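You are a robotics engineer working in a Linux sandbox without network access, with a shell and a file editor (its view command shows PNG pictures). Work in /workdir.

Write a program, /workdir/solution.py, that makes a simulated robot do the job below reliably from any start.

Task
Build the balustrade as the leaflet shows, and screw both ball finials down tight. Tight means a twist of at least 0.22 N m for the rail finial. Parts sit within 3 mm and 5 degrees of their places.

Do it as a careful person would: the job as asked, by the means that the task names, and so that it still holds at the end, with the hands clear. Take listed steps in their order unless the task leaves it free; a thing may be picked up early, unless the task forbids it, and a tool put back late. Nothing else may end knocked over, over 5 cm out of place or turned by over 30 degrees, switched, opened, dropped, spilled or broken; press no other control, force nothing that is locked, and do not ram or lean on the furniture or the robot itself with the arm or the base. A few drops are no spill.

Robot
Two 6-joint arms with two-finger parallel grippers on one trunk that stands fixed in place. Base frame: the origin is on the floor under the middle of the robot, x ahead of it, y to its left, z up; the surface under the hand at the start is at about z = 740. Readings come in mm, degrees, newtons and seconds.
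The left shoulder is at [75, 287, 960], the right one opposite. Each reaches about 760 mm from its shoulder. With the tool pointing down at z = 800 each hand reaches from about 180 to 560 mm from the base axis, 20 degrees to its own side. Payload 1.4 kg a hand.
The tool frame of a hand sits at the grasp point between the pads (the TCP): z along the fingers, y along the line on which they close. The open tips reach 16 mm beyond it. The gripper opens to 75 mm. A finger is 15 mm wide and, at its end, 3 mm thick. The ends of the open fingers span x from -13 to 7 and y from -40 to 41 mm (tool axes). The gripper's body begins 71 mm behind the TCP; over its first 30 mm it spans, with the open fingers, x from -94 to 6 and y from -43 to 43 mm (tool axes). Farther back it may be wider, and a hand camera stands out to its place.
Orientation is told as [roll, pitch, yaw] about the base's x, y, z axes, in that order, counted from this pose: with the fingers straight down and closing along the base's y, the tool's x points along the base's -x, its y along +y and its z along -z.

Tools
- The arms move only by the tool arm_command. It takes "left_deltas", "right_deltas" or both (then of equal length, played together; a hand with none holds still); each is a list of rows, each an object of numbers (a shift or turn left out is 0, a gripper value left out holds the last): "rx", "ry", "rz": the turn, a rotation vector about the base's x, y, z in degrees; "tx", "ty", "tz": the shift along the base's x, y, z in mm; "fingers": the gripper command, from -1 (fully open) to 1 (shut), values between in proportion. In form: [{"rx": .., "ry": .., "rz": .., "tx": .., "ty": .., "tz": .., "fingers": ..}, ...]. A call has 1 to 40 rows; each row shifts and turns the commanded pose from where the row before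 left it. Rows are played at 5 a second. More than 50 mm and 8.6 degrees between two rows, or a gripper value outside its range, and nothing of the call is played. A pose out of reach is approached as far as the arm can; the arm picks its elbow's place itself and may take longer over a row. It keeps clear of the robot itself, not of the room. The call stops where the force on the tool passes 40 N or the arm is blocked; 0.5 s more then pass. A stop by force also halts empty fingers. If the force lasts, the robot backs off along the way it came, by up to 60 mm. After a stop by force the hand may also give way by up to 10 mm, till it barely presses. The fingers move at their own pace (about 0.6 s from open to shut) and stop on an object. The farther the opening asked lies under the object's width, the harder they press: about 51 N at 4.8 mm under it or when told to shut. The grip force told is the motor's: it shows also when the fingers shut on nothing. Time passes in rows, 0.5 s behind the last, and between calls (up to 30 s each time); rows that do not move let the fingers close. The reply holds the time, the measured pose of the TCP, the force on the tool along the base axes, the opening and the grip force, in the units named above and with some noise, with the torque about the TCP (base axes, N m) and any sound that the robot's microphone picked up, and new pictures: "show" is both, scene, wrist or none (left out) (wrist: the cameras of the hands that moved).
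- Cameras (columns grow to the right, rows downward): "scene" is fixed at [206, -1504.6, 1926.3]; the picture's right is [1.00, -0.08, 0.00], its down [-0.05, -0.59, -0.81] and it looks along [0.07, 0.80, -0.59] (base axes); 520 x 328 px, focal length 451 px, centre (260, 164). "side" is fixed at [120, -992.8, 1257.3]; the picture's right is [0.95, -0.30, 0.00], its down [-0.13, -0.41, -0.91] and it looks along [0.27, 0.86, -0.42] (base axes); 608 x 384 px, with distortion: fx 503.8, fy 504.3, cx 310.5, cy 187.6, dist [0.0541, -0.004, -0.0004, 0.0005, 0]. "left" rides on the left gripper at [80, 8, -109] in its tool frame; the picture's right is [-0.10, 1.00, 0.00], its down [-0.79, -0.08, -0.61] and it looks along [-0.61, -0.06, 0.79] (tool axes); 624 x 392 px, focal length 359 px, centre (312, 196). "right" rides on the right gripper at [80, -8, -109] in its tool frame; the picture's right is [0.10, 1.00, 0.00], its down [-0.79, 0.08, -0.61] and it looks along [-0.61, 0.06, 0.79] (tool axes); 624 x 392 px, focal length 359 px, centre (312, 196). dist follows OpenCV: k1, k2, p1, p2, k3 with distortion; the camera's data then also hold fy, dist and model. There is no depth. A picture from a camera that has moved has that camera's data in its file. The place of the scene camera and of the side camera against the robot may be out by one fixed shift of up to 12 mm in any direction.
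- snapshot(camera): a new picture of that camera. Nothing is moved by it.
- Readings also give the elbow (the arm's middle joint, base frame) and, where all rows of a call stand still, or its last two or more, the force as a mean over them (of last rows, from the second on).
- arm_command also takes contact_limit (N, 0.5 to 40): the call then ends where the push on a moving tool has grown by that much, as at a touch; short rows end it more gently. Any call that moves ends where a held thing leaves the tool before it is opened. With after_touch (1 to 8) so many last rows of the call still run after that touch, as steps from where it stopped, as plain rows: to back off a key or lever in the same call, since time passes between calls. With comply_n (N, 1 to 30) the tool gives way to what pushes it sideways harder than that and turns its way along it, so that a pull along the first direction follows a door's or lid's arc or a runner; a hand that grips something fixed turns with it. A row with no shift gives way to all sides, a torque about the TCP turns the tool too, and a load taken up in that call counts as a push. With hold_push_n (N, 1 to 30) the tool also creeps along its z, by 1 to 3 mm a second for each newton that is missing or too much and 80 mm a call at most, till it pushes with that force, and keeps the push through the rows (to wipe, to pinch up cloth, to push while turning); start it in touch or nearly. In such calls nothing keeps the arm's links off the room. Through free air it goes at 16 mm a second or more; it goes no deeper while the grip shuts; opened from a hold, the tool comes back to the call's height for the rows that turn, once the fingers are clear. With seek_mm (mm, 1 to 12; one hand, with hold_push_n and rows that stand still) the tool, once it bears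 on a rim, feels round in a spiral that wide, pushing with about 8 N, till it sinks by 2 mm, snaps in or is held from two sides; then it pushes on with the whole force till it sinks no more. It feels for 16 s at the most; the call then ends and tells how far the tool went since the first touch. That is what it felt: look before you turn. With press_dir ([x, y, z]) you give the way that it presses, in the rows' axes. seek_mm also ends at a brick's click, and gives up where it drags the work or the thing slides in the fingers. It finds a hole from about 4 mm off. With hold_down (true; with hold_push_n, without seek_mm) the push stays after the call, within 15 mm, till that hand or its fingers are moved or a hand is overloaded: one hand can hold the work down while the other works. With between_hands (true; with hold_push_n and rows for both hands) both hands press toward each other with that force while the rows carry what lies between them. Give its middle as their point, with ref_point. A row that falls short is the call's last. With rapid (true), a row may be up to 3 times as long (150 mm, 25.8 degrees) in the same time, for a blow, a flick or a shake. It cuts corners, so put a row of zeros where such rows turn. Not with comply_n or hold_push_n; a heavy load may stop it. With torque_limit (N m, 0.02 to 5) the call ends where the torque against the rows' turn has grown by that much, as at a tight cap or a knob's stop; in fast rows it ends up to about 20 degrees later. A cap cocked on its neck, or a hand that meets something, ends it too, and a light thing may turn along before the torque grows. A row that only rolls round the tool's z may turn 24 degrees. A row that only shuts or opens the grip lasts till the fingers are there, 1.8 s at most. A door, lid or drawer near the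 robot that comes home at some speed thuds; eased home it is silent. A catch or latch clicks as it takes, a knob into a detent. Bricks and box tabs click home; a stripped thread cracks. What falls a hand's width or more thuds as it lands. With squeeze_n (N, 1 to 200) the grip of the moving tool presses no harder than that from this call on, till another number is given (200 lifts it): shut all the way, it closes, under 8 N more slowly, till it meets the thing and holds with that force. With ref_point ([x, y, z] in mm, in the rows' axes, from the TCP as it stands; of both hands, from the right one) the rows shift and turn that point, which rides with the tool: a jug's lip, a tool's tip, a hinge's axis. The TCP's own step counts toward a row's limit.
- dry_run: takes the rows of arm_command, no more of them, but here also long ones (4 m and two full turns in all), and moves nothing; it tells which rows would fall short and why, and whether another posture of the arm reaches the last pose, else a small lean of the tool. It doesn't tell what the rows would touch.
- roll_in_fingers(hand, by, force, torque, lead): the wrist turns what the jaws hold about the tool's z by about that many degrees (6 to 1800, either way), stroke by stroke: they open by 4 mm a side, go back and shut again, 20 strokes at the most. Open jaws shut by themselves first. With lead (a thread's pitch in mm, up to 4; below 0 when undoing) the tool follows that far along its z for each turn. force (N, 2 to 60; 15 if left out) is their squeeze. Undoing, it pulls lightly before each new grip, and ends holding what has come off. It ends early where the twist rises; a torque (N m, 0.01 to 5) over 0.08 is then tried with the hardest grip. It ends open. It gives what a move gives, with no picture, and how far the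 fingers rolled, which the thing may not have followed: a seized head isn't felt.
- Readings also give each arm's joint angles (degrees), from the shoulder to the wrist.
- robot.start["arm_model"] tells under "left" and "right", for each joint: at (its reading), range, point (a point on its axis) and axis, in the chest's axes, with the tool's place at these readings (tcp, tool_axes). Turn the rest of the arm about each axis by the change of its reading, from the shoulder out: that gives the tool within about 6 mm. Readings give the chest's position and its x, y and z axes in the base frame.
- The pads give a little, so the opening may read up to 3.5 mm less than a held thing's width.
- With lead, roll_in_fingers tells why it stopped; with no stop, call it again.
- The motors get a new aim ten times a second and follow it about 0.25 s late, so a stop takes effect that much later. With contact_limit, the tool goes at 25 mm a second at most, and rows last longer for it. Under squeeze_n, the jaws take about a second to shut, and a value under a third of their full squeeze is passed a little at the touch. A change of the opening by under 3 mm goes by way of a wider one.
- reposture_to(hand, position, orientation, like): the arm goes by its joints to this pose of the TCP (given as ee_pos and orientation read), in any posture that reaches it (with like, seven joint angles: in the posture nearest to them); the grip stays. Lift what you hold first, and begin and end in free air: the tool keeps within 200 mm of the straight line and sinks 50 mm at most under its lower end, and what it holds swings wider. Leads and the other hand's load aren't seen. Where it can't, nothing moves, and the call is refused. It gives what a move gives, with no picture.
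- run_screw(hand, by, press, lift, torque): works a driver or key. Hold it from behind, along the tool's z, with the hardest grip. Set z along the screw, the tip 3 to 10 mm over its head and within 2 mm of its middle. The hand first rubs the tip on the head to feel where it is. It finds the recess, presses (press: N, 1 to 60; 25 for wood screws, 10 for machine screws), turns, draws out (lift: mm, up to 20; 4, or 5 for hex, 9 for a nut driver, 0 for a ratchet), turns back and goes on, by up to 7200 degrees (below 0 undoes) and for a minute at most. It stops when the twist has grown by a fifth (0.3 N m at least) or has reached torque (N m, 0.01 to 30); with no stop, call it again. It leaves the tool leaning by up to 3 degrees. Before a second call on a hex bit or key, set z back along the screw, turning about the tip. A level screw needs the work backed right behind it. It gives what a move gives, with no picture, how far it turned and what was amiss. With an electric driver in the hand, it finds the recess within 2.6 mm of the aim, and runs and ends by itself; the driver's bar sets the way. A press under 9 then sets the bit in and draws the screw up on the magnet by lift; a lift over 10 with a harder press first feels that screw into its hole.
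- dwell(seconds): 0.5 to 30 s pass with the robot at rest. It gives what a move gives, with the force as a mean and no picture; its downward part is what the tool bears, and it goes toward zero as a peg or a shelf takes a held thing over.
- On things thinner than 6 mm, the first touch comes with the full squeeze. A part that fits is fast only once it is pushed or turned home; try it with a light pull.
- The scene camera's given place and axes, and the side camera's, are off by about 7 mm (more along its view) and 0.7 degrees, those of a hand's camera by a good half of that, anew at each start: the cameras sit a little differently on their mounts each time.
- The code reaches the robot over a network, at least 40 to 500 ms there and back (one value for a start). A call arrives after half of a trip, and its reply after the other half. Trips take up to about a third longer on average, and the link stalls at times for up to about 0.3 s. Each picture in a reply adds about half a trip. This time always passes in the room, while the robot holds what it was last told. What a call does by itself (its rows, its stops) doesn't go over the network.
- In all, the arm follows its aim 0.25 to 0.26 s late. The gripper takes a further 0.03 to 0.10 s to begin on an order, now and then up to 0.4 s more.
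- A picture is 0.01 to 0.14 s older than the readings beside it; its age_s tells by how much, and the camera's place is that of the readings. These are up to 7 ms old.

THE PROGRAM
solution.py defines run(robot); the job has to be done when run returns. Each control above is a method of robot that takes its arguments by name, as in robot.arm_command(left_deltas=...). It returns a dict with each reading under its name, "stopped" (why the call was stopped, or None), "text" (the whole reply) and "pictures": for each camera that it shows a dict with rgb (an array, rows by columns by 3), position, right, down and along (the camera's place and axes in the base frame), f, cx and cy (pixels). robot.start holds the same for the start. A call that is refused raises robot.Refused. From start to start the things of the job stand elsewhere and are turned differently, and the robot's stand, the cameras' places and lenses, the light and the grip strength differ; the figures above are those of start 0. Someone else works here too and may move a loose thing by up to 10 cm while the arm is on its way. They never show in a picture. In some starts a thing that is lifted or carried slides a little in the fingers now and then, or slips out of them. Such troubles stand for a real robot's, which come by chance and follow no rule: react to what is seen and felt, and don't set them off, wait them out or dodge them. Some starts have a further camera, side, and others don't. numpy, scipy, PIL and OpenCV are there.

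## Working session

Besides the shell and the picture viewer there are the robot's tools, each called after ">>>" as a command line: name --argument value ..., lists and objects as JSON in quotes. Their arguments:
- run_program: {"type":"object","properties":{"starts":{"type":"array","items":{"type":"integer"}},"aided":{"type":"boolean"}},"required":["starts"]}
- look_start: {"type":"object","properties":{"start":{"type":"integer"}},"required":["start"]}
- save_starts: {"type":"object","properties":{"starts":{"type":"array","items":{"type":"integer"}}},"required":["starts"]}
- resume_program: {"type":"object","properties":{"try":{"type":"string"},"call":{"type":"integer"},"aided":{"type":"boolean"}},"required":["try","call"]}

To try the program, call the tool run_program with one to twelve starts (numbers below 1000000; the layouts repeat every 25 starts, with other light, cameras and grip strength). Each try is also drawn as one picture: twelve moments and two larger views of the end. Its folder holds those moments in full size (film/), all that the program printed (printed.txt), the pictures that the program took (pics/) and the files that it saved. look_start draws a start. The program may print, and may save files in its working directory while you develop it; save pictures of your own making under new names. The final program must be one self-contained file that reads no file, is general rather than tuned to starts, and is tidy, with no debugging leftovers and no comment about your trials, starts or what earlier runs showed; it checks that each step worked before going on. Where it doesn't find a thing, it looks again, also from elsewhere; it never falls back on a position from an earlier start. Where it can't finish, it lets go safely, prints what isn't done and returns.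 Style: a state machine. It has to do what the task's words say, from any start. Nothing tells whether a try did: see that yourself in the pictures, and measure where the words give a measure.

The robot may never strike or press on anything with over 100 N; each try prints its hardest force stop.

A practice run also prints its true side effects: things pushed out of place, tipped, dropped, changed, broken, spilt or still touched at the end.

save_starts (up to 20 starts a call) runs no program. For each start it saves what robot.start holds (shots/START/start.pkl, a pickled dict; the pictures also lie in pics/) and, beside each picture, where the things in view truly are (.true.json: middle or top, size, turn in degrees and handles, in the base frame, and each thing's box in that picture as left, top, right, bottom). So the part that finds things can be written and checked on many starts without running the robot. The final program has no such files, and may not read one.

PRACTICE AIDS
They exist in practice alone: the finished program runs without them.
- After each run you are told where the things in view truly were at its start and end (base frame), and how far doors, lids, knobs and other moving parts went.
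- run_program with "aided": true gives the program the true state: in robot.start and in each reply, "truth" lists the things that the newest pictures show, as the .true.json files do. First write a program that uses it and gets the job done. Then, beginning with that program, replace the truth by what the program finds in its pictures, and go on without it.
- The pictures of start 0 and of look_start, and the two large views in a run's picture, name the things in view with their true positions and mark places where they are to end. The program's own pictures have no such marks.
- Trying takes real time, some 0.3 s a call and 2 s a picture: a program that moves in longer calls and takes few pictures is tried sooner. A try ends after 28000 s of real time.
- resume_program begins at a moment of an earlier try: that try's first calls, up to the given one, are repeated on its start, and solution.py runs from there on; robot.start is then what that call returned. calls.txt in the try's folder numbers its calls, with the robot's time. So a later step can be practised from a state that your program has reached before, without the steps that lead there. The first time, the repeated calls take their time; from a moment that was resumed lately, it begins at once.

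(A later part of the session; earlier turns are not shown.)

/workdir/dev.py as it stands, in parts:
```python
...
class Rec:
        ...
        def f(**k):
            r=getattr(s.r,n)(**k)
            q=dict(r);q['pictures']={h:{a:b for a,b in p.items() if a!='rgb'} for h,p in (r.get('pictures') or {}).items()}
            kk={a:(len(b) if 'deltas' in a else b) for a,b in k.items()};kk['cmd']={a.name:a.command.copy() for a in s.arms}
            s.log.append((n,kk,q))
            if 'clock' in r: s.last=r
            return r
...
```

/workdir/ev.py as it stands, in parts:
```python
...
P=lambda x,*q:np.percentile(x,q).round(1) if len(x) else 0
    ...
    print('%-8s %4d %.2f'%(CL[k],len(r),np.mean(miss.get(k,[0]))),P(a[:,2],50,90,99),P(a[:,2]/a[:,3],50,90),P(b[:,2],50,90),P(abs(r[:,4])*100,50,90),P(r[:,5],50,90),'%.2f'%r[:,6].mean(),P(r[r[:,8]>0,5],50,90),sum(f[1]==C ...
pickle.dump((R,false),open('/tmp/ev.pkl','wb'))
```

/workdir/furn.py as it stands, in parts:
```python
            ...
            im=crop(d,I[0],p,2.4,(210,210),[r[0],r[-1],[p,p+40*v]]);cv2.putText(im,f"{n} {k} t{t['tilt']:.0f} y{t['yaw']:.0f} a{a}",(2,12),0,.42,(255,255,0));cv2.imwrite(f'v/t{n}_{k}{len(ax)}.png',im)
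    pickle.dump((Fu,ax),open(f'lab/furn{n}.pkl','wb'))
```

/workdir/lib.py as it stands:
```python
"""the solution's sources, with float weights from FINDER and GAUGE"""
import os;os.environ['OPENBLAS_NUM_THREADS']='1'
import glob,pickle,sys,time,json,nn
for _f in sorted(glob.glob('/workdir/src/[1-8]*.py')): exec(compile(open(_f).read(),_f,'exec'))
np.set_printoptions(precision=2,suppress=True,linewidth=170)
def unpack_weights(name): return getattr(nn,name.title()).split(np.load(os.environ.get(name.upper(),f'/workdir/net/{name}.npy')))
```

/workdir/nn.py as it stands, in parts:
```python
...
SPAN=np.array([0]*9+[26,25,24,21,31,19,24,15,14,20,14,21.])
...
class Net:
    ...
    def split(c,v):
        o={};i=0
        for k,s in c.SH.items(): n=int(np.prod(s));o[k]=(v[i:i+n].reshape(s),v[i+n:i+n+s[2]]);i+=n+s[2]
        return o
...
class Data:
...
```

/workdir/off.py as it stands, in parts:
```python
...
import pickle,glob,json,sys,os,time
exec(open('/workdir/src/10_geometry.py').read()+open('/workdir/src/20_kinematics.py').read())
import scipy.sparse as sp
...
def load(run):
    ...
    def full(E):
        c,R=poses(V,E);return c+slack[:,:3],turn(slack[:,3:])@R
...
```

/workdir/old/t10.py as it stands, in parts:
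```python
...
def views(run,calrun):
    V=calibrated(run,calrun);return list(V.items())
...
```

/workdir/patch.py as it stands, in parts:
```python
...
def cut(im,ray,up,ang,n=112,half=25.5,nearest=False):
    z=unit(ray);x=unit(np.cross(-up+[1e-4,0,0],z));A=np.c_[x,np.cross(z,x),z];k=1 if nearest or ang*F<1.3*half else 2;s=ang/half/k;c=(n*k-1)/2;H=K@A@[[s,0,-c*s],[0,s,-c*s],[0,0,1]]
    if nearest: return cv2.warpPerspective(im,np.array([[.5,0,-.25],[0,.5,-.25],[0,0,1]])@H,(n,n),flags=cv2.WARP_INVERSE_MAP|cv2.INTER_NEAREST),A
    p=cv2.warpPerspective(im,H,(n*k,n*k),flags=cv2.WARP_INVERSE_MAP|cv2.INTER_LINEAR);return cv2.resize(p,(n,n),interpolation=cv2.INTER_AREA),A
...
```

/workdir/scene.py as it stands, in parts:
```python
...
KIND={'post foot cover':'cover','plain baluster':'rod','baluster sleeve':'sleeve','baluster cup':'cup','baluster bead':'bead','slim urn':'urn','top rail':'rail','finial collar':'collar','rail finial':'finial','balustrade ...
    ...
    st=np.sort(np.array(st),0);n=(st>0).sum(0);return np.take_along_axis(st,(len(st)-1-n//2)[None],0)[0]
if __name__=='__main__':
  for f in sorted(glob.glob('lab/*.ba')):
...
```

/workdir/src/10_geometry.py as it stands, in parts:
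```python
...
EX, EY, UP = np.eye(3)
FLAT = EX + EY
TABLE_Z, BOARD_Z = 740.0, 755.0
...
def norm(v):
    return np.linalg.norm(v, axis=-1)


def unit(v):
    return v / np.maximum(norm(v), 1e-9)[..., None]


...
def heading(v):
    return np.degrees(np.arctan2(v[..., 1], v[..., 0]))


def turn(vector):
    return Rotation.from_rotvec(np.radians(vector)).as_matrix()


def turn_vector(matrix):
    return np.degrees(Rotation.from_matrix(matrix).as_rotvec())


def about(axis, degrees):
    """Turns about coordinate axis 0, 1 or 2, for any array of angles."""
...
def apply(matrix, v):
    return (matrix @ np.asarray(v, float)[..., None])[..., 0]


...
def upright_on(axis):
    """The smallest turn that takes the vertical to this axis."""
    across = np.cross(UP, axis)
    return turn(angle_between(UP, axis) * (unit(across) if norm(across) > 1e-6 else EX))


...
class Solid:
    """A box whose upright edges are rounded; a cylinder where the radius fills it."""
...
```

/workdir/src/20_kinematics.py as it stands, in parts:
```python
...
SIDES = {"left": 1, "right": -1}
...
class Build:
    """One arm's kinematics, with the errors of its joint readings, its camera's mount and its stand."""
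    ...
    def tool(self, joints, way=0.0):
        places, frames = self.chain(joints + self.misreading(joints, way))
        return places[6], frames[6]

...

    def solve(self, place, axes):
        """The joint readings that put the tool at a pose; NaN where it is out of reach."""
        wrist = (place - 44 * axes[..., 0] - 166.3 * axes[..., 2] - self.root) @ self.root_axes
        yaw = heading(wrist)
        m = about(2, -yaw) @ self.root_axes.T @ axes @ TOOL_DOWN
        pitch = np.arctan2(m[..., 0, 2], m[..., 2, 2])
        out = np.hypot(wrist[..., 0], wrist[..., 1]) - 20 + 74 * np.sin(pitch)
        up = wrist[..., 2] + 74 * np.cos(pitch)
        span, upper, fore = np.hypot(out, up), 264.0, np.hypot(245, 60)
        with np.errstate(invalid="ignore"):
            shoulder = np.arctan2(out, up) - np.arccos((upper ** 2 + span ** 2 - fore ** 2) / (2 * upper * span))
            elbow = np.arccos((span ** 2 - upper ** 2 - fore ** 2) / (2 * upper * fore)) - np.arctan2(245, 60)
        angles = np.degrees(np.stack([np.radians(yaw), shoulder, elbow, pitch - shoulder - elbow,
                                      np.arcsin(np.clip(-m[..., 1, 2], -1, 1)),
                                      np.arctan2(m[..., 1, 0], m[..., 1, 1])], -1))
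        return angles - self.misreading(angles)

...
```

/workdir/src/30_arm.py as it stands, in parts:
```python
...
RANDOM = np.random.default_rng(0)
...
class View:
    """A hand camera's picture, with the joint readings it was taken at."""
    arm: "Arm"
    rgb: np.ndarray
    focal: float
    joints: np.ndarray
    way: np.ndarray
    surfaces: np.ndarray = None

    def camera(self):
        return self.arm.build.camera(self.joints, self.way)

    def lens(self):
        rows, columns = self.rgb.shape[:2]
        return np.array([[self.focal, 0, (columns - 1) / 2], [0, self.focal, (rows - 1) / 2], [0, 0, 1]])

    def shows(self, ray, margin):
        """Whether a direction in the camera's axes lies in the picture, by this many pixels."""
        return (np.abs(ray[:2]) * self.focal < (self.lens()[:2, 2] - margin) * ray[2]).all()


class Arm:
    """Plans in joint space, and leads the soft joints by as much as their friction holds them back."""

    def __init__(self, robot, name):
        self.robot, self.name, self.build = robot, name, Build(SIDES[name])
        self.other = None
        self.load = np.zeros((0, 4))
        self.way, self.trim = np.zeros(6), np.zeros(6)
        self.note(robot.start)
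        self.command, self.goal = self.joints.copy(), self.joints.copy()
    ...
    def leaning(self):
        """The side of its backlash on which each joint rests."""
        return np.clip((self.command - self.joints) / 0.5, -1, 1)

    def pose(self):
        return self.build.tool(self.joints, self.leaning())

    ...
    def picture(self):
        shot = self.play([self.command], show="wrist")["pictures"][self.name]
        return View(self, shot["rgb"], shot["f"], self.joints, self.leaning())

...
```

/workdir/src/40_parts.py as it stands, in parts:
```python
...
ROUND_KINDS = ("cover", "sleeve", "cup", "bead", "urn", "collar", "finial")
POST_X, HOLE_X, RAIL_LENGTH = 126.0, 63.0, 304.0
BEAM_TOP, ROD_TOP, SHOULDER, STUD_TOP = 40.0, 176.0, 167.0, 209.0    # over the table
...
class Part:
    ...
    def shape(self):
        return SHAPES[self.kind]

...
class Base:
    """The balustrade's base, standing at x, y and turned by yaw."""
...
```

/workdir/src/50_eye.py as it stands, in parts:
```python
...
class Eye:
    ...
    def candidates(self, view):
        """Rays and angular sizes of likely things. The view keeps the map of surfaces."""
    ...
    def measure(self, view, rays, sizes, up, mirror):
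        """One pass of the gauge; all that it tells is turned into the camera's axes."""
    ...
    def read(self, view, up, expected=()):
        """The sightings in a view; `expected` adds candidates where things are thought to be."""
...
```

```bash
cd /workdir; cat > src/60_chart.py <<'E'
# ---------------------------------------------------------------- where things are

def standing_levels(kind):
    """Heights at which a sighted thing is found when it stands upright."""
    if kind in ROUND_KINDS:
        return [floor + SHAPES[kind].height / 2 for floor in (TABLE_Z, BOARD_Z)]
    return [TABLE_Z + offset[2] for feature, offset in BASE_FEATURES if feature == kind][:1]


def cross_matrix(v):
    return np.cross(np.eye(3), v)


@dataclass(eq=False)
class Mark:
    """A point that is followed from picture to picture. In a hand, its place and axis count in tool axes."""
    kind: str
    carrier: Arm = None
    credit: float = 0.0
    seen: int = -1          # number of the last picture that showed it
    levelled: bool = False
    spread: np.ndarray = field(default_factory=lambda: np.zeros((3, 3)))
    top: np.ndarray = field(default_factory=lambda: np.zeros(3))

    def vote(self, axis, sense, weight):
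        self.spread = 0.9 * self.spread + weight * np.outer(axis, axis)
        self.top = 0.9 * self.top + weight * sense * axis

    def axis(self):
        axis = np.linalg.eigh(self.spread)[1][:, 2]
        return axis * np.copysign(1, axis @ self.top)


class Chart:
    """A Kalman filter over both arms' build errors and all marks. The base is one mark: x, y and yaw."""

    SLACK = np.r_[0.6, 0.6, 0.6, 0.15, 0.15, 0.15]      # by how much a single picture's pose may be off

    def __init__(self, arms):
        self.arms, self.marks, self.pictures = arms, [], 0
        self.state = np.tile(Build.USUAL, 2)
        self.doubt = np.diag(np.tile(Build.SPREAD, 2) ** 2)

    def slot(self, owner):
        if isinstance(owner, Arm):
            return 24 * self.arms.index(owner) + np.arange(24)
        return 48 + 3 * self.marks.index(owner) + np.arange(3)

    def value(self, mark):
        return self.state[self.slot(mark)]

    def place(self, mark):
        if mark.carrier is None:
            return self.value(mark)
        place, axes = mark.carrier.pose()
        return place + axes @ self.value(mark)

    def sigma(self, mark):
        return np.sqrt(np.diag(self.doubt)[self.slot(mark)])

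    def of(self, *kinds):
        """Marks outside the hands, the most trusted first."""
        return sorted((m for m in self.marks if m.kind in kinds and m.carrier is None), key=lambda m: (-m.credit, -m.seen))

    def add(self, mark, value, sigma):
        self.marks.append(mark)
        self.state, self.doubt = np.r_[self.state, value], np.pad(self.doubt, (0, 3))
        self.loosen(mark, sigma)
        return mark

    def loosen(self, mark, sigma, axes=np.eye(3)):
        slot = self.slot(mark)
        self.doubt[np.ix_(slot, slot)] += (axes * np.square(sigma)) @ axes.T

    def drop(self, *marks):
        for mark in marks:
            if mark in self.marks:
                keep = np.setdiff1d(np.arange(len(self.state)), self.slot(mark))
                self.state, self.doubt = self.state[keep], self.doubt[np.ix_(keep, keep)]
                self.marks.remove(mark)

    def features(self):
        """All that a picture may show: (mark, kind, offset on the base)."""
        return [(mark, kind, offset) for mark in self.marks
                for kind, offset in (BASE_FEATURES if mark.kind == "base" else [(mark.kind, None)])]

    def expected(self, view):
        """Rays and angular sizes of the features that should be in the picture."""
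        place, axes = view.camera()
        seen = [((Base(self.value(mark)).point(offset[0], offset[2]) if mark.kind == "base" else self.place(mark)) - place) @ axes
                for mark, _, offset in self.features()]
        return [(unit(v), SPANS[kind] / norm(v)) for v, (_, kind, _) in zip(seen, self.features())
                if view.shows(v, 0) and 50 < norm(v) < 450]

    def linearise(self, view, state, pairs):
        """Misses (across the ray, and in log distance), their slopes and their noise for (sighting, feature) pairs."""
        errors = {arm: state[self.slot(arm)] for arm in self.arms}
        eye, eye_axes = Build(view.arm.build.side, errors[view.arm]).camera(view.joints, view.way)
        eye, eye_axes = eye + state[-6:-3], turn(state[-3:]) @ eye_axes
        hands = {arm: Build(arm.build.side, errors[arm]).tool(arm.joints, arm.leaning())
                 for arm in self.arms if any(mark.carrier is arm for mark in self.marks)}
        misses, slopes, noises = [], [], []
        for sighting, (mark, _, offset) in pairs:
            slot, moves = self.slot(mark), np.zeros((3, len(state)))
            point, moves[:, slot], wobble = state[slot], np.eye(3), 0.25
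            if mark.kind == "base":
                lever = about(2, point[2]) @ offset
                point, moves[:, slot[2]] = np.r_[point[:2], TABLE_Z] + lever, np.radians(np.cross(UP, lever))
            elif mark.carrier:
                hand, moves[:, slot] = hands[mark.carrier]
                point = hand + moves[:, slot] @ point
                moves[:, self.slot(mark.carrier)] = np.c_[np.eye(3), -np.radians(cross_matrix(point - hand))] @ view.slopes[mark.carrier][0]
            carried_along = np.c_[np.eye(3), -np.radians(cross_matrix(point - eye))]
            moves[:, self.slot(view.arm)] -= carried_along @ view.slopes[view.arm][1]
            moves[:, -6:] = 0 if mark.carrier is view.arm else -carried_along
            seen = (point - eye) @ (eye_axes if mark.carrier is not view.arm else turn(-state[-3:]) @ eye_axes)
            if mark.carrier is view.arm:
                seen = seen + state[-6:-3] @ turn(-state[-3:]) @ eye_axes
            across, distance = upright_on(sighting.ray)[:, :2].T, norm(seen)
            misses.append(np.r_[-across @ seen / distance, np.log(sighting.distance / distance)])
            slopes.append(np.vstack([across - np.outer(across @ seen, seen) / distance ** 2, seen / distance]) @ eye_axes.T @ moves / distance)
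            bearing = np.hypot(sighting.blur * SPANS[sighting.kind], wobble) / sighting.distance
            noises.append([bearing, bearing, 0.015 + 0.8 * sighting.blur])
        return np.ravel(misses), np.vstack(slopes), np.ravel(noises) ** 2

    def pair_up(self, view, sightings, state, doubt):
        """The likeliest set of pairs: each match narrows down where the other things should appear."""
        pairs = [(s, feature) for s in sightings for feature in self.features() if feature[1] == s.kind]
        if not pairs:
            return []
        misses, slopes, noises = self.linearise(view, state, pairs)
        every = np.arange(len(pairs))

        def gains(misses, spread):
            blocks, each = spread.reshape(len(pairs), 3, -1, 3)[every, :, every], misses.reshape(-1, 3)
            surprise = np.sum(each * np.linalg.solve(blocks, each[..., None])[..., 0], 1)
            return np.where(np.abs(each).max(1) < 0.5, -0.5 * (surprise + np.linalg.slogdet(blocks + 1e-12 * np.eye(3))[1]) - 1, -1)

        def follow_from(first, misses, spread):
            chosen, total, free = [], 0.0, np.ones(len(pairs), bool)
            while (gain := gains(misses, spread)[first]) > 0 and free[first]:
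                chosen, total = chosen + [pairs[first]], total + gain
                free &= [s is not pairs[first][0] and (f[0] is not pairs[first][1][0] or f[2] is not pairs[first][1][2]) for s, f in pairs]
                rows = 3 * first + np.arange(3)
                pull = np.linalg.solve(spread[np.ix_(rows, rows)], spread[rows]).T
                misses, spread = misses - pull @ misses[rows], spread - pull @ spread[rows] + np.diag(np.isin(np.arange(len(misses)), rows))
                first = np.argmax(np.where(free, gains(misses, spread), -9))
            return total, chosen

        spread = slopes @ doubt @ slopes.T + 2 * np.diag(noises)
        return max((follow_from(first, misses, spread) for first in np.argsort(-gains(misses, spread))[:6]),
                   key=lambda outcome: outcome[0])[1]

    def absorb(self, view, sightings):
        """Takes in a picture: corrects builds and marks, starts new marks and discredits those that are gone."""
        self.pictures += 1
        view.slopes = {arm: arm.build.slopes(view.joints if arm is view.arm else arm.joints) for arm in self.arms
                       if arm is view.arm or any(mark.carrier is arm for mark in self.marks)}
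        drift = np.r_[np.tile(0.012 * Build.SPREAD, 2), np.ravel([0.08 * (FLAT if m.levelled else 1 + 0 * UP) * [1, 1, 0.3 if m.kind == "base" else 1] for m in self.marks])]
        self.doubt = self.doubt + np.diag(drift ** 2)
        pairs = self.pair_up(view, sightings, *self.with_slack())
        place, axes = view.camera()
        for sighting in sightings:
            point = place + axes @ sighting.ray * sighting.distance
            if (sighting.quality > 0.5 and all(sighting is not paired for paired, _ in pairs) and sighting.distance < 800
                    and abs(point[2] - 860) < 135 + 0.12 * sighting.distance and norm(point[:2]) < 950):
                mark = self.add(Mark(sighting.kind), point, 100)
                pairs.append((sighting, (mark, mark.kind, None)))
        if pairs:
            self.correct(view, pairs)
        axes = view.camera()[1]
        for sighting, (mark, _, _) in pairs:
            mark.credit, mark.seen = min(mark.credit + sighting.quality, 3.0), self.pictures
            axis = axes @ sighting.axis @ (mark.carrier.pose()[1] if mark.carrier else np.eye(3))
            mark.vote(axis, sighting.sense, sighting.quality * (0.03 / sighting.blur) ** 2)
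            self.level(mark)
        for arm in self.arms:
            arm.build = Build(arm.build.side, self.state[self.slot(arm)])
        self.discredit(view, sightings)
        self.find_base()

    def with_slack(self):
        doubt = np.pad(self.doubt, (0, 6))
        doubt[-6:, -6:] = np.diag(self.SLACK ** 2)
        return np.r_[self.state, np.zeros(6)], doubt

    def correct(self, view, pairs):
        prior, doubt = self.with_slack()
        state = prior
        for round_ in range(3):
            misses, slopes, noises = self.linearise(view, state, pairs)
            if round_:
                noises = noises * np.repeat(np.maximum(1, np.sum((misses ** 2 / noises).reshape(-1, 3), 1) / 5), 3)
            gain = np.linalg.solve(slopes @ doubt @ slopes.T + np.diag(noises), slopes @ doubt).T
            state = prior + gain @ (misses + slopes @ (state - prior))
        doubt = (doubt - gain @ slopes @ doubt)[:-6, :-6]
        self.state, self.doubt = state[:-6], (doubt + doubt.T) / 2
        for arm in self.arms:
            arm.build = Build(arm.build.side, self.state[self.slot(arm)])

    def level(self, mark):
        """Pins an upright thing's height, once only one of its usual heights fits."""
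        if mark.levelled or mark.carrier or (mark.kind in ROUND_KINDS and abs(mark.axis()[2]) < 0.985):
            return
        slot = self.slot(mark)[2]
        height, sigma = self.state[slot], self.sigma(mark)[2]
        fitting = [z for z in standing_levels(mark.kind) if abs(z - height) < 2.5 * sigma + 1]
        if len(fitting) == 1 and (sigma < 2 or mark.kind not in ROUND_KINDS):
            gain = self.doubt[slot] / (sigma ** 2 + 0.1)
            self.state, self.doubt = self.state + gain * (fitting[0] - height), self.doubt - np.outer(gain, self.doubt[slot])
            mark.levelled = True

    def discredit(self, view, sightings):
        """A mark loses credit where the picture shows bare furniture, or another thing, in its place."""
        place, axes = view.camera()
        for mark in self.of(*SPANS):
            point = self.value(mark)
            seen = (point - place) @ axes
            if mark.seen == self.pictures or not view.shows(seen, 15) or norm(seen) > 600:
                continue
            inside = point - 10 * mark.axis() * (mark.kind in ("tip", "stud", "shoulder"))
            bare = view.surfaces_at(inside + 4 * np.vstack([axes.T, -axes.T]))[:, 1:5 + (mark.kind != "stud")].sum(1).min() > 0.7
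            taken = any(norm(np.cross(seen, s.ray)) < 0.7 * SPANS[mark.kind] and s.quality > 0.7
                        and abs(s.distance - norm(seen)) < 0.15 * norm(seen) for s in sightings)
            if self.sigma(mark).max() < 12 + 0.02 * norm(seen) and (bare or taken):
                mark.credit -= min(1.6, 350 / norm(seen)) * (1 if bare else 0.6)
                if mark.credit <= 0:
                    self.drop(mark)

    def find_base(self):
        """Joins stray holes, shoulders and studs into a base, which replaces an earlier one."""
        strays, old = self.of("hole", "shoulder", "stud"), self.of("base")
        if len(strays) < 3:
            return
        points = np.array([self.value(mark)[:2] for mark in strays])
        guesses = np.array([(i, offset[0]) for i, mark in enumerate(strays) for kind, offset in BASE_FEATURES if kind == mark.kind])
        index, along = guesses[:, 0].astype(int), guesses[:, 1]
        a, b = np.nonzero((along[:, None] > along) & (index[:, None] != index))
        ways = unit(points[index[a]] - points[index[b]])
        centres = (points[index[a]] + points[index[b]] - ways * (along[a] + along[b])[:, None]) / 2
        fits = norm(centres[:, None] + ways[:, None] * along[:, None] - points[index]) < 9
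        scores = fits @ [min(strays[i].credit, 1.5) for i in index] * fits[np.arange(len(a)), a]
        if len(a) and scores.max() > 2.6 and all(self.pictures > mark.seen for mark in old):
            best = scores.argmax()
            yaw = self.value(old[0])[2] if old else 0
            yaw += (heading(ways[best]) - yaw + 90) % 180 - 90
            if not old or max(strays[i].seen for i in index[fits[best]]) == self.pictures:
                sigma = 3 + 2 * min(self.sigma(strays[i]).max() for i in index[fits[best]])
                self.drop(*old, *strays)
                self.add(Mark("base", credit=3.0, seen=self.pictures), np.r_[centres[best], yaw], [sigma, sigma, 4])

    def start_over(self):
        """Keeps the estimates as first guesses only, so that pictures taken before calibration can be taken in anew."""
        self.drop(*[mark for mark in self.marks if mark.credit < 1.2])
        self.doubt = np.diag(np.r_[np.tile(Build.SPREAD, 2), np.full(3 * len(self.marks), 8.0)] ** 2)
        for mark in self.marks:
            mark.levelled, mark.credit = False, 0.1


@dataclass(frozen=True)
class Piece:
    """A kind of furniture: a box with its middle over the origin."""
    count: int
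    half: tuple
    z: float
    slope: float = 0.0

    def solid(self, pose):
        return Solid(np.r_[pose[:2], self.z], self.half, 0, about(2, pose[2]) @ about(1, -self.slope))


PIECES = {"board": Piece(2, (148.5, 114, 7.5), 747.5), "rest": Piece(1, (25, 120, 7.5), 747.5),
          "holder": Piece(1, (18, 85, 12), 767), "leaflet": Piece(1, (148, 208, 0), 872, 61.5)}


def evidence(views, points, surface):
    """From -1 to 1: how well the pictures agree that this surface is seen at these points (and not another)."""
    total, weight = 0.0, 1e-3
    for view in views:
        shares = view.surfaces_at(points)
        votes = 2 * shares[..., SURFACES.index(surface)] - shares[..., 1:6].sum(-1) - 0.1 * shares[..., 0]
        votes = votes.min(-1) * (200 / norm(points[..., 0, :] - view.camera()[0])) ** 2
        total, weight = total + votes, weight + np.abs(votes) + 0.005
    return total / weight


def fit_piece(views, surface, near=None, apart_from=()):
    """The pose (x, y, yaw) at which a piece of furniture best fills its place in the pictures, or None."""
    piece = PIECES[surface]
    outline = [(side, s)[::order] for side in (-1, 1) for s in np.linspace(-0.9, 0.9, 7) for order in (1, -1)]
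    outline = np.vstack([outline, 0.6 * np.array(outline)[::3]])
    samples = np.stack([np.c_[outline, np.full(len(outline), level)] for level in (-1, 1)], 1) * piece.half
    samples = samples @ about(1, -piece.slope).T + piece.z * UP
    if near is None:
        spots = RANDOM.uniform([-100, -900], [1000, 900], (12000, 2))
        spots = spots[evidence(views, np.c_[spots, np.full(len(spots), piece.z)][:, None], surface) > 0.4]
        for other in apart_from:
            spots = spots[norm(spots - other[:2]) > 230]
        if len(spots) < 4:
            return None
        poses = np.c_[RANDOM.choice(spots, 900), RANDOM.uniform(-180, 180, 900)]
    else:
        poses = near + RANDOM.normal(size=(100, 3)) * [4, 4, 1.5] * np.linspace(0, 1, 100)[:, None]
    for step in np.geomspace(30 if near is None else 3, 0.8, 9 if near is None else 3):
        points = np.einsum("pij,slj->psli", about(2, poses[:, 2]), samples) + (poses * FLAT)[:, None, None]
        best = poses[np.argsort(-evidence(views, points, surface).mean(1))[:6]]
        poses = np.vstack([best, np.repeat(best, 20, 0) + RANDOM.normal(size=(120, 3)) * step * [1, 1, 0.5]])
    return best[0]


E
python3 - <<'E'
s=open('/workdir/src/30_arm.py').read()
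s=s.replace('''    surfaces: np.ndarray = None
''','''    surfaces: np.ndarray = None
    slopes: dict = None
''')
s=s.replace(''' * ray[2]).all()

''',''' * ray[2]).all()

    def surfaces_at(self, points):
        """The share of each kind of surface where these points appear; nil outside the picture."""
        place, axes = self.camera()
        seen = ((points - place) @ axes).reshape(-1, 3)
        spots = 2 * SHEET_FOCAL * seen[:, :2] / np.maximum(norm(seen) + seen[:, 2], 1e-3)[:, None]
        column, row = np.clip(np.floor((spots + np.array(SHEET[::-1]) / 2) / 4), 0, np.array(SHEET[::-1]) // 4 - 1).astype(int).T
        inside = (np.abs(seen[:, :2]) * self.focal < self.lens()[:2, 2] * seen[:, 2:]).all(1)
        return (self.surfaces[row, column] * (inside / np.float32(255))[:, None]).reshape(points.shape[:-1] + (-1,))

''')
open('/workdir/src/30_arm.py','w').write(s)
s=open('/workdir/src/20_kinematics.py').read()
s=s.replace('''    def solve(self''','''    def slopes(self, joints):
        """How the tool and the camera shift (mm) and turn (degrees) with each of the errors."""
        builds = [self] + [Build(self.side, self.errors + nudge) for nudge in 1e-3 * np.eye(len(self.errors))]
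        place, axes = map(np.array, zip(*[build.tool(joints) for build in builds]))
        eye = place + apply(axes, [build.camera_place for build in builds])
        eye_axes = axes @ [build.camera_axes for build in builds]
        return [1e3 * np.c_[p[1:] - p[0], turn_vector(a[1:] @ a[0].T)].T for p, a in ((place, axes), (eye, eye_axes))]

    def solve(self''')
open('/workdir/src/20_kinematics.py','w').write(s)
E
sleep 420; cat net/f1.txt net/g1.txt; STEP=2 python3 ev.py lab/010_start[1-5].ix
```

```text
2300 items 241872 weights
2 min step 552 ce 0.8735 off 0.5098 scale 0.3350 hit 0.5568
3 min step 1104 ce 0.4532 off 0.3842 scale 0.2656 hit 0.7256
5 min step 1682 ce 0.3725 off 0.3558 scale 0.2422 hit 0.7690
7 min step 2073 ce 0.3277 off 0.3355 scale 0.2207 hit 0.7914
8 min step 2509 ce 0.2912 off 0.3215 scale 0.2122 hit 0.8041
10 min step 2871 ce 0.2666 off 0.3071 scale 0.2043 hit 0.8223
18727 items 249888 weights
1 min step 915 ce 0.7882 hit 0.7144 off 0.1339 scale 0.0834 axis 0.4507
3 min step 1849 ce 0.3811 hit 0.8758 off 0.1136 scale 0.0771 axis 0.3325
4 min step 2862 ce 0.2995 hit 0.9085 off 0.1024 scale 0.0730 axis 0.2882
6 min step 3476 ce 0.2617 hit 0.9240 off 0.0963 scale 0.0702 axis 0.2586
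7 min step 4125 ce 0.2355 hit 0.9334 off 0.0927 scale 0.0674 axis 0.2437
9 min step 4709 ce 0.2099 hit 0.9428 off 0.0895 scale 0.0661 axis 0.2297
10 min step 5226 ce 0.2024 hit 0.9464 off 0.0870 scale 0.0641 axis 0.2188
per picture 0.092 s
kind n miss | near(<260) mm 50/90/99, err/blur 50/90 | far mm 50/90 | dist% 50/90 | axis 50/90 flips | tilted axis 50/90 | false q>.5
cover     108 0.02 [0.6 1.  1.2] [0.9 1.3] [0.8 2.5] [ 2.7 10.3] [2.7 8.1] 0.00 0 7
sleeve    115 0.03 [1.2 4.6 7.8] [1.1 2.9] [0.8 5. ] [ 3.2 16.4] [2.2 5.9] 0.00 0 14
cup        61 0.00 [0.8 1.8 4.1] [1.  1.4] [0.8 2.6] [ 1.4 10.9] [2.4 8.6] 0.00 [ 5.9 12.1] 3
bead      134 0.00 [ 0.6  3.5 10.2] [1.1 2.4] [0.5 2.5] [1.5 7.8] [2.1 5.5] 0.04 0 5
urn        77 0.00 [0.9 6.6 9.2] [1. 3.] [1.2 3.4] [3.4 9.7] [2.4 6.3] 0.01 0 4
collar    110 0.01 [0.4 0.8 0.8] [0.9 1.5] [0.4 1.1] [1.1 4.1] [1.9 3.8] 0.00 0 5
finial     91 0.00 [0.5 1.6 6.5] [0.8 1.5] [0.7 2.6] [2.3 6.9] [3.5 7.3] 0.00 0 26
tip       157 0.05 [0.9 1.9 2.9] [1.4 3.5] [0.6 1.7] [ 6.1 20.7] [2.2 5.5] 0.00 0 36
stud       97 0.05 [1.3 3.1 8.5] [1.7 4.1] [1.1 3.7] [ 9.6 29.5] [2.8 8. ] 0.00 0 42
shoulder  125 0.00 [1.4 2.6 9. ] [1.3 2. ] [1.3 2.5] [ 6.2 20.4] [2.9 6.5] 0.00 0 17
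hole      228 0.00 [1.7 3.2 4.9] [2.1 4.5] [1.7 3.4] [ 4.  13.9] [ 4.2 13.2] 0.57 0 20
eye        92 0.01 [0.9 1.6 1.9] [1.4 1.9] [0.9 1.6] [ 4.1 10.5] [3.2 7.8] 0.01 0 8
```

```bash
cd /workdir; cat > rp.py <<'E'
"""rp.py lab/X.an ... : replays a survey through the eye and the chart"""
from lib import *
from scene import KIND
class Dummy:
    def __init__(s,name): s.name,s.build=name,Build(SIDES[name])
Dummy=type('Dummy',(Arm,),dict(__init__=Dummy.__init__))
def truth_marks(T):
    out=[]
    for t in T:
        k=KIND[t['name']];c=np.array(t['centre'],float);A=about(2,t['yaw'])
        out+=[('tip',c+82*UP)] if k=='rod' else [('eye',c+A@[x,0,9]) for x in(-126,126)] if k=='rail' else [('base',np.r_[c[:2],t['yaw']])] if k=='base' else [(k,c)]
    return out
def report(chart,T):
    TM=truth_marks(T);used=set();E=[];extra=[]
    for m in chart.of('base',*SPANS):
        v=chart.value(m);c=[(norm((v-p)[:2 if k=='base' else 3]),i) for i,(k,p) in enumerate(TM) if k==m.kind and i not in used]
        if c and min(c)[0]<15:
            i=min(c)[1];used.add(i);e=v-TM[i][1]
            if m.kind=='base': e[2]=(e[2]+90)%180-90
            E.append(e)
        elif m.credit>.9: extra.append((m.kind,v.round().astype(int).tolist(),round(float(m.credit),1)))
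    E=np.array(E);print('  mean',E.mean(0),'sd',E.std(0),'max',abs(E).max(0),'missing',[(k,p.tolist()) for i,(k,p) in enumerate(TM) if i not in used],'extra',extra)
if __name__=='__main__':
  eye=Eye()
  for f in sys.argv[1:]:
    d=pickle.load(open(f,'rb'));n=int(f.split('start')[1][:-3]);arms=[Dummy(h) for h in SIDES];chart=Chart(arms);V=d['V'];t0=time.time();print(f)
    I=[i for h in SIDES for i in [i for i,v in enumerate(V) if v['h']==h][:10]];I.sort();views={};S={}
    def take(i):
        v=V[i]
        if i not in views:
            views[i]=w=View(arms[v['h']=='right'],cv2.imread(v['file'])[...,::-1].copy(),359.4,v['j'],v['way']);S[i]=eye.read(w,w.camera()[1][2],chart.expected(w));w.rgb=w.rgb[...,:0].copy()
        chart.absorb(views[i],S[i])
    for i in I: take(i)
    report(chart,V[I[0]]['truth']);chart.start_over()
    for i in I: take(i)
    report(chart,V[I[0]]['truth']);t1=time.time();Fu=pickle.load(open(f'lab/furn{n}.pkl','rb'))[0];W=[views[i] for i in I];P=[]
    for k,names in(('board',('left','right')),('rest',('rest',)),('holder',('holder',)),('leaflet',('leaflet',))):
        for _ in names:
            p=fit_piece(W,k,apart_from=P if k=='board' else ())
            if p is None: print(k,None);continue
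            P.append(p);ref=[Fu[a]+(about(2,Fu[a][2])@[48,0,0] if k=='leaflet' else 0) for a in names];e=min((p-r for r in ref),key=lambda e:norm(e[:2]));e[2]=(e[2]+90)%180-90 if k!='leaflet' else (e[2]+180)%360-180;print(' ',k,e.round(1),end='')
    print('\n  t %.1f %.1f'%(t1-t0,time.time()-t1))
    if 'ALL' in os.environ:
        for i in range(len(V)):
            if i not in I: take(i)
        report(chart,V[-1]['truth'])
        c,R=d['o']['pose'];e=np.array([np.r_[views[i].camera()[0]-c[i],turn_vector(views[i].camera()[1]@R[i].T)] for i in range(len(V))]);print('  pose',e.mean(0),e.std(0))
E
ALL=1 python3 rp.py lab/010_start{3,5}.an lab/011_start{14,21}.an
```

```text
lab/010_start3.an
  mean [ 0.02 -0.14  0.11] sd [0.67 1.09 0.39] max [1.42 2.12 1.1 ] missing [] extra [('finial', [458, -190, 778], 3.0)]
  mean [ 0.1  -0.11  0.14] sd [0.68 1.56 0.44] max [1.41 2.91 1.33] missing [] extra [('finial', [458, -190, 778], 3.0)]
  board [-0.9 -3.5  0.8]  board [-57.3 -10.3   1.3]  rest [ 7.  10.6  0.8]holder None
  leaflet [ 13.4  28.5 161.4]
  t 3.2 2.9
  mean [ 0.06 -0.15  0.01] sd [0.41 1.02 0.26] max [0.8  1.93 0.65] missing [] extra [('finial', [458, -190, 778], 3.0), ('stud', [526, 56, 976], 1.0), ('tip', [506, 343, 938], 1.0), ('stud', [424, 201, 936], 1.0), ('stud', [164, 458, 910], 0.9), ('stud', [485, 245, 1035], 0.9), ('shoulder', [606, -303, 823], 0.9)]
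  pose [-0.18  0.26  0.75 -0.02  0.03 -0.04] [0.58 1.3  0.38 0.1  0.1  0.12]
lab/010_start5.an
  mean [ 0.54 -0.1  -0.24] sd [0.58 1.16 1.19] max [1.62 2.88 4.11] missing [] extra [('finial', [260, -436, 778], 3.0), ('hole', [186, -135, 780], 1.0)]
  mean [ 0.39 -0.56 -0.37] sd [0.62 1.04 1.15] max [1.5  2.26 4.33] missing [] extra [('finial', [260, -437, 778], 3.0), ('hole', [186, -136, 780], 1.0)]
  board [18.7 41.6 88.7]  board [-27.1  56.6  89.3]  rest [  4.9 -21.8  -0.9]holder None
  leaflet [  26.   -33.8 -138.2]
  t 3.0 2.8
  mean [-0.04 -0.77 -0.09] sd [0.63 1.29 0.53] max [1.65 3.65 1.94] missing [] extra [('finial', [259, -437, 778], 3.0), ('hole', [508, -204, 780], 2.9), ('tip', [505, 47, 802], 2.8), ('stud', [522, -21, 934], 1.9), ('sleeve', [519, -18, 759], 1.7), ('stud', [572, -38, 1033], 1.7), ('stud', [653, -80, 1000], 1.2), ('stud', [507, -293, 995], 1.0), ('tip', [452, -161, 933], 1.0), ('stud', [560, -465, 1006], 1.0), ('tip', [428, -34, 902], 1.0), ('tip', [430, -35, 889], 1.0), ('hole', [186, -135, 780], 1.0), ('eye', [579, 205, 1026], 0.9), ('stud', [617, -262, 949], 0.9)]
  pose [-0.08 -0.08  0.73 -0.05  0.1  -0.  ] [0.7  1.22 0.51 0.1  0.11 0.14]
lab/011_start14.an
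  mean [0.22 0.58 0.54] sd [1.84 1.5  1.34] max [3.64 4.08 5.05] missing [('cover', [57.0, 550.0, 756.0])] extra [('finial', [607, 162, 778], 3.0), ('cover', [67, 555, 769], 2.0), ('hole', [257, 44, 780], 1.0), ('hole', [262, -274, 780], 1.0), ('hole', [232, -143, 780], 1.0), ('eye', [295, -335, 681], 1.0), ('hole', [203, -6, 780], 0.9), ('hole', [262, -87, 869], 0.9)]
  mean [0.67 0.93 0.14] sd [1.18 1.7  0.5 ] max [2.29 4.62 1.88] missing [('cover', [57.0, 550.0, 756.0])] extra [('finial', [608, 163, 778], 3.0), ('cover', [68, 555, 769], 2.1), ('hole', [257, 44, 780], 1.0), ('hole', [298, 65, 843], 1.0), ('hole', [263, -275, 780], 1.0), ('hole', [232, -143, 780], 1.0), ('eye', [295, -336, 681], 1.0), ('hole', [204, -6, 780], 0.9), ('hole', [262, -87, 868], 0.9)]
  board [-11.5   5.   -0.5]  board [ 48.8 -23.4  89.1]  rest [-193.6   23.1   62.9]holder None
  leaflet [  19.7  -35.  -160. ]
  t 3.0 3.3
  mean [0.57 0.85 0.13] sd [0.45 1.11 0.27] max [1.32 2.77 0.58] missing [] extra [('finial', [609, 164, 778], 3.0), ('stud', [616, 128, 989], 1.9), ('stud', [777, 92, 949], 1.1), ('stud', [257, 481, 981], 1.0), ('hole', [259, 43, 780], 1.0), ('hole', [299, 65, 843], 1.0), ('hole', [265, -274, 780], 1.0), ('stud', [461, 484, 949], 1.0), ('hole', [235, -142, 780], 1.0), ('eye', [296, -337, 679], 1.0), ('tip', [505, 335, 922], 0.9), ('hole', [206, -7, 780], 0.9), ('hole', [263, -87, 867], 0.9)]
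  pose [-0.51 -0.06  0.12  0.05 -0.11 -0.05] [0.62 0.85 0.75 0.13 0.11 0.15]
lab/011_start21.an
  mean [-0.29  0.63  0.04] sd [0.96 0.59 0.43] max [2.67 1.56 1.13] missing [] extra [('finial', [361, -60, 760], 3.0), ('hole', [224, -269, 780], 1.0), ('hole', [193, -137, 780], 1.0)]
  mean [-0.15  0.29  0.1 ] sd [0.84 0.67 0.38] max [1.99 1.33 0.96] missing [] extra [('finial', [361, -61, 760], 3.0), ('hole', [224, -269, 780], 1.0), ('hole', [192, -137, 780], 1.0)]
  board [ 0.1 -0.6 -0.5]  board [-24.  -48.3 -87.2]rest None
holder None
  leaflet [-12.8  29.2 149.4]
  t 2.9 2.2
  mean [0.62 0.54 0.13] sd [0.67 0.59 0.48] max [2.24 1.6  1.74] missing [] extra [('finial', [361, -60, 760], 3.0), ('stud', [242, 417, 773], 1.8), ('hole', [199, 10, 780], 1.0), ('hole', [225, -268, 780], 1.0), ('shoulder', [587, 128, 881], 1.0), ('hole', [194, -137, 780], 1.0), ('tip', [490, 118, 937], 1.0), ('tip', [421, 175, 901], 0.9), ('tip', [221, 410, 902], 0.9)]
  pose [-0.18  0.54  0.47  0.   -0.06  0.05] [0.6  0.95 0.44 0.08 0.1  0.14]
```

```bash
cd /workdir; cat > /tmp/h.py <<'E'
import sys;sys.path.insert(0,'/workdir')
from lib import *
eye=Eye();out={}
for f in sorted(glob.glob('lab/010_start*.ix'))[:8]:
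    D=nn.Data([f]);d=pickle.load(open(f[:-2]+'an','rb'));c,R=d['o']['pose'];L={};b=d['V'][0]['truth'][0];B=about(2,b['yaw']);rl=[t for t in d['V'][0]['truth'] if t['name']=='top rail'][0]
    for n,e in enumerate(D.I):
        T=e['T'];K=[k for k in range(len(T)) if T[k,0]>16 and e['area'][k]>25 and norm(T[k,1:4])<380]
        if not K: continue
        v=View(None,D.read(e)[0],359.4,None,None);rays=unit(T[K,1:4].astype(float));sz=nn.SPAN[T[K,0].astype(int)]/norm(T[K,1:4])
        for m in(1,-1,1): rays,_,odds,blur,*_=eye.measure(v,rays,sz,e['up'],m)
        for k,r,bl in zip(K,rays,blur):
            if bl<.06: L.setdefault((int(T[k,0]),int(T[k,8])),[]).append((c[n],R[n]@r,T[k,9:12]))
    for key,l in L.items():
        if len(l)<4: continue
        Pm=[np.eye(3)-np.outer(r,r) for _,r,_ in l];X=np.linalg.solve(sum(Pm),sum(p@x[0] for p,x in zip(Pm,l)))
        out.setdefault((key[0],key[1]%10),[]).append((X-l[0][2])@(B if key[0]<20 else about(2,rl['yaw'])))
for k in sorted(out): print(nn.CL[k[0]],k[1],len(out[k]),np.median(out[k],0),np.std(out[k],0))
E
python3 /tmp/h.py; tail -n 2 net/f1.txt net/g1.txt
```

```text
stud 3 8 [ 0.53 -0.13 -0.01] [0.46 0.63 0.13]
stud 4 7 [-0.97 -0.04 -0.2 ] [0.31 0.5  0.2 ]
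shoulder 5 8 [0.84 0.06 0.04] [0.48 0.44 0.16]
shoulder 6 8 [-0.98  0.08  0.11] [1.2  0.7  0.39]
hole 0 8 [ 0.73 -0.01 -0.07] [0.22 0.4  0.18]
hole 1 8 [ 0.01 -0.26  0.19] [0.27 0.38 0.23]
hole 2 8 [-0.7  -0.15  0.11] [0.28 0.52 0.31]
eye 0 7 [-0.23  0.17  0.06] [0.12 0.39 0.2 ]
eye 1 7 [-0.22 -0.14  0.13] [0.26 0.62 0.26]
==> net/f1.txt <==
15 min step 3738 ce 0.2102 off 0.2811 scale 0.1801 hit 0.8477
16 min step 4080 ce 0.2063 off 0.2751 scale 0.1767 hit 0.8514

==> net/g1.txt <==
14 min step 6424 ce 0.1587 hit 0.9621 off 0.0801 scale 0.0591 axis 0.1924
16 min step 6875 ce 0.1478 hit 0.9650 off 0.0780 scale 0.0566 axis 0.1831
```

```bash
cd /workdir; sed -i 's/126.0, 63.0, 304.0/125.0, 62.5, 304.0/' src/40_parts.py; sleep 400; tail -n 2 net/f1.txt net/g1.txt; STEP=2 python3 ev.py lab/010_start[1-5].ix; cat > /tmp/e.py <<'E'
import sys;sys.path.insert(0,'/workdir')
from rp import *
eye=Eye();ims=[]
for f in sys.argv[1:]:
    d=pickle.load(open(f,'rb'));V=d['V'];arms=[Dummy(h) for h in SIDES];W=[]
    for a,e in zip(arms,d['E']): a.build=Build(a.build.side,e)
    for i in [i for h in SIDES for i in [i for i,v in enumerate(V) if v['h']==h][:10]]:
        v=V[i];w=View(arms[v['h']=='right'],cv2.imread(v['file'])[...,::-1].copy(),359.4,v['j'],v['way']);eye.candidates(w);W.append(w)
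    y,x=np.meshgrid(np.arange(-800,800,3.),np.arange(0,900,3.));P=lambda *zs:np.stack([np.stack([x,y,0*x+z],-1) for z in zs],2)
    im=np.dstack([evidence(W,P(740,755),'board'),np.maximum(evidence(W,P(740,755),'rest'),evidence(W,P(755,779),'holder')),evidence(W,P(760),'leaflet')]);ims.append((127+127*im).astype('B'))
cv2.imwrite('v/a.png',np.vstack([np.hstack(ims[:2]),np.hstack(ims[2:])]))
E
python3 /tmp/e.py lab/010_start{3,5}.an lab/011_start{14,21}.an
```

```text
==> net/f1.txt <==
21 min step 5052 ce 0.1663 off 0.2472 scale 0.1592 hit 0.8776
23 min step 5392 ce 0.1553 off 0.2431 scale 0.1529 hit 0.8807

==> net/g1.txt <==
22 min step 8599 ce 0.1215 hit 0.9744 off 0.0718 scale 0.0514 axis 0.1591
done 8754
per picture 0.082 s
kind n miss | near(<260) mm 50/90/99, err/blur 50/90 | far mm 50/90 | dist% 50/90 | axis 50/90 flips | tilted axis 50/90 | false q>.5
cover     111 0.02 [0.7 1.1 2.7] [1.2 1.8] [0.7 2.5] [1.8 9.8] [2.4 8.1] 0.00 0 4
sleeve    120 0.03 [ 0.4  3.1 10.9] [0.6 2.2] [0.8 3.7] [ 2.3 11.9] [1.8 5.2] 0.00 0 8
cup        65 0.00 [0.6 0.9 3. ] [0.9 1.8] [0.7 2.5] [1.3 8.6] [2.2 7.1] 0.00 [ 4.  10.1] 3
bead      134 0.00 [0.7 1.2 8.3] [0.9 2.7] [0.4 1.7] [0.9 3.4] [1.9 4.3] 0.04 0 6
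urn        77 0.00 [1.  4.2 6.1] [1.4 2.3] [0.9 3. ] [2.2 8.4] [2.3 5.5] 0.01 0 1
collar    114 0.01 [0.3 0.6 0.9] [0.9 1.7] [0.4 0.9] [0.8 3.6] [1.7 3.4] 0.00 0 5
finial     92 0.00 [0.5 1.1 2.3] [0.9 1.4] [0.7 1.9] [1.4 5.5] [2.6 5.5] 0.00 0 25
tip       160 0.03 [0.7 1.7 3.1] [1.6 3.6] [0.5 1.4] [ 4.  13.7] [2.1 4.8] 0.00 0 18
stud       99 0.05 [1.1 2.5 7.8] [1.9 3.8] [1.2 2.5] [ 5.8 16.8] [2.9 7.8] 0.00 0 53
shoulder  127 0.00 [1.3 2.2 6.4] [1.3 2.5] [1.1 2.4] [ 5.5 15.2] [2.3 5.3] 0.00 0 15
hole      237 0.00 [1.8 3.1 4.2] [2.5 4.2] [1.6 3.2] [ 2.5 10.1] [ 3.7 10.3] 0.57 0 10
eye        95 0.01 [0.8 1.2 6.6] [1.4 2.2] [0.8 1.5] [1.9 5.6] [2.3 8.2] 0.01 0 7
```

View /workdir/v/a.png

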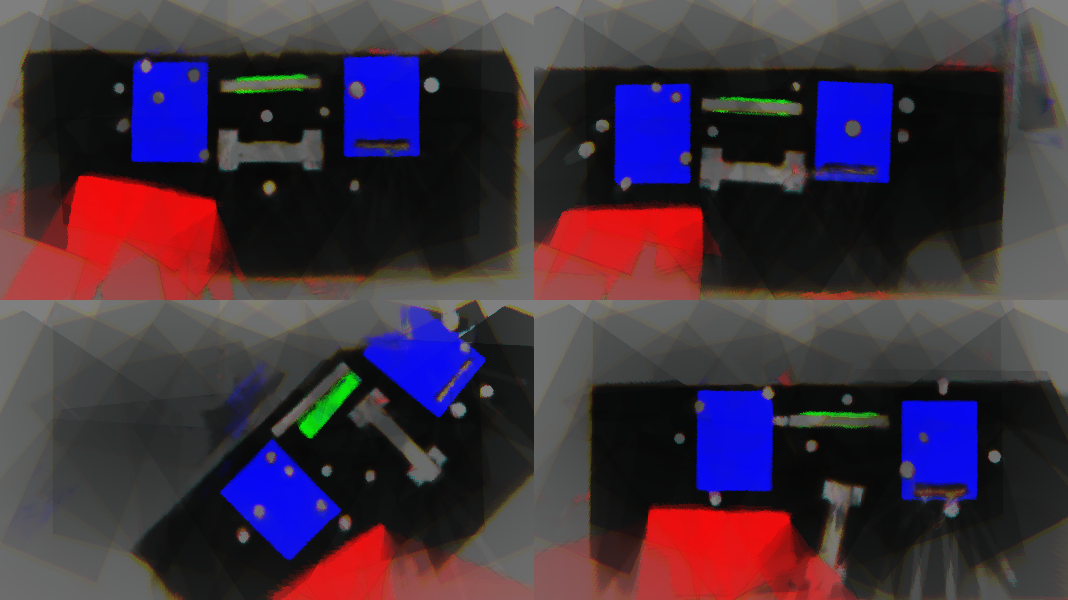

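```bash
cd /workdir; cat > /tmp/c.py <<'E'
import sys;sys.path.insert(0,'/workdir')
from lib import *
from patch import cut
R,false=pickle.load(open('/tmp/ev.pkl','rb'));D=nn.Data(sorted(glob.glob('lab/010_start[1-5].ix')));eye=Eye();ims=[];rng=np.random.default_rng(0)
for kind,lim in((19,2),(17,1.8),(18,1.8),(16,1.3),(13,2),(10,2)):
    r=R[(R[:,0]==kind)&(R[:,1]<300)&(R[:,2]>lim)&(R[:,7]>.5)];r=r[rng.permutation(len(r))[:8]];row=[]
    for q in r:
        e=D.I[int(q[9])];t=e['T'][int(q[10])].astype(float);im=D.read(e)[0];ang=nn.SPAN[kind]/norm(t[1:4]);p,A=cut(im,t[1:4],e['up'],ang,140,50);p=(255*(p[...,::-1]/255)**.7).astype('B')
        cv2.drawMarker(p,(70,70),(0,255,0),0,9)
        for s in eye.read(View(None,im,359.4,None,None),e['up']):
            u=s.ray@A;u=u[:2]/u[2]/ang*50+69.5
            if abs(u-70).max()<70: cv2.circle(p,tuple(u.round().astype(int)),3,(0,0,255))
        cv2.putText(p,'%d d%.0f e%.1f b%.1f'%(q[9],q[1],q[2],q[3]),(1,10),0,.35,(0,255,255));row.append(p)
    ims.append(np.hstack(row+[np.zeros((140,140,3),'B')]*(8-len(row))))
cv2.imwrite('v/a.png',np.vstack(ims))
E
python3 /tmp/c.py
```

```text
(no output)
```

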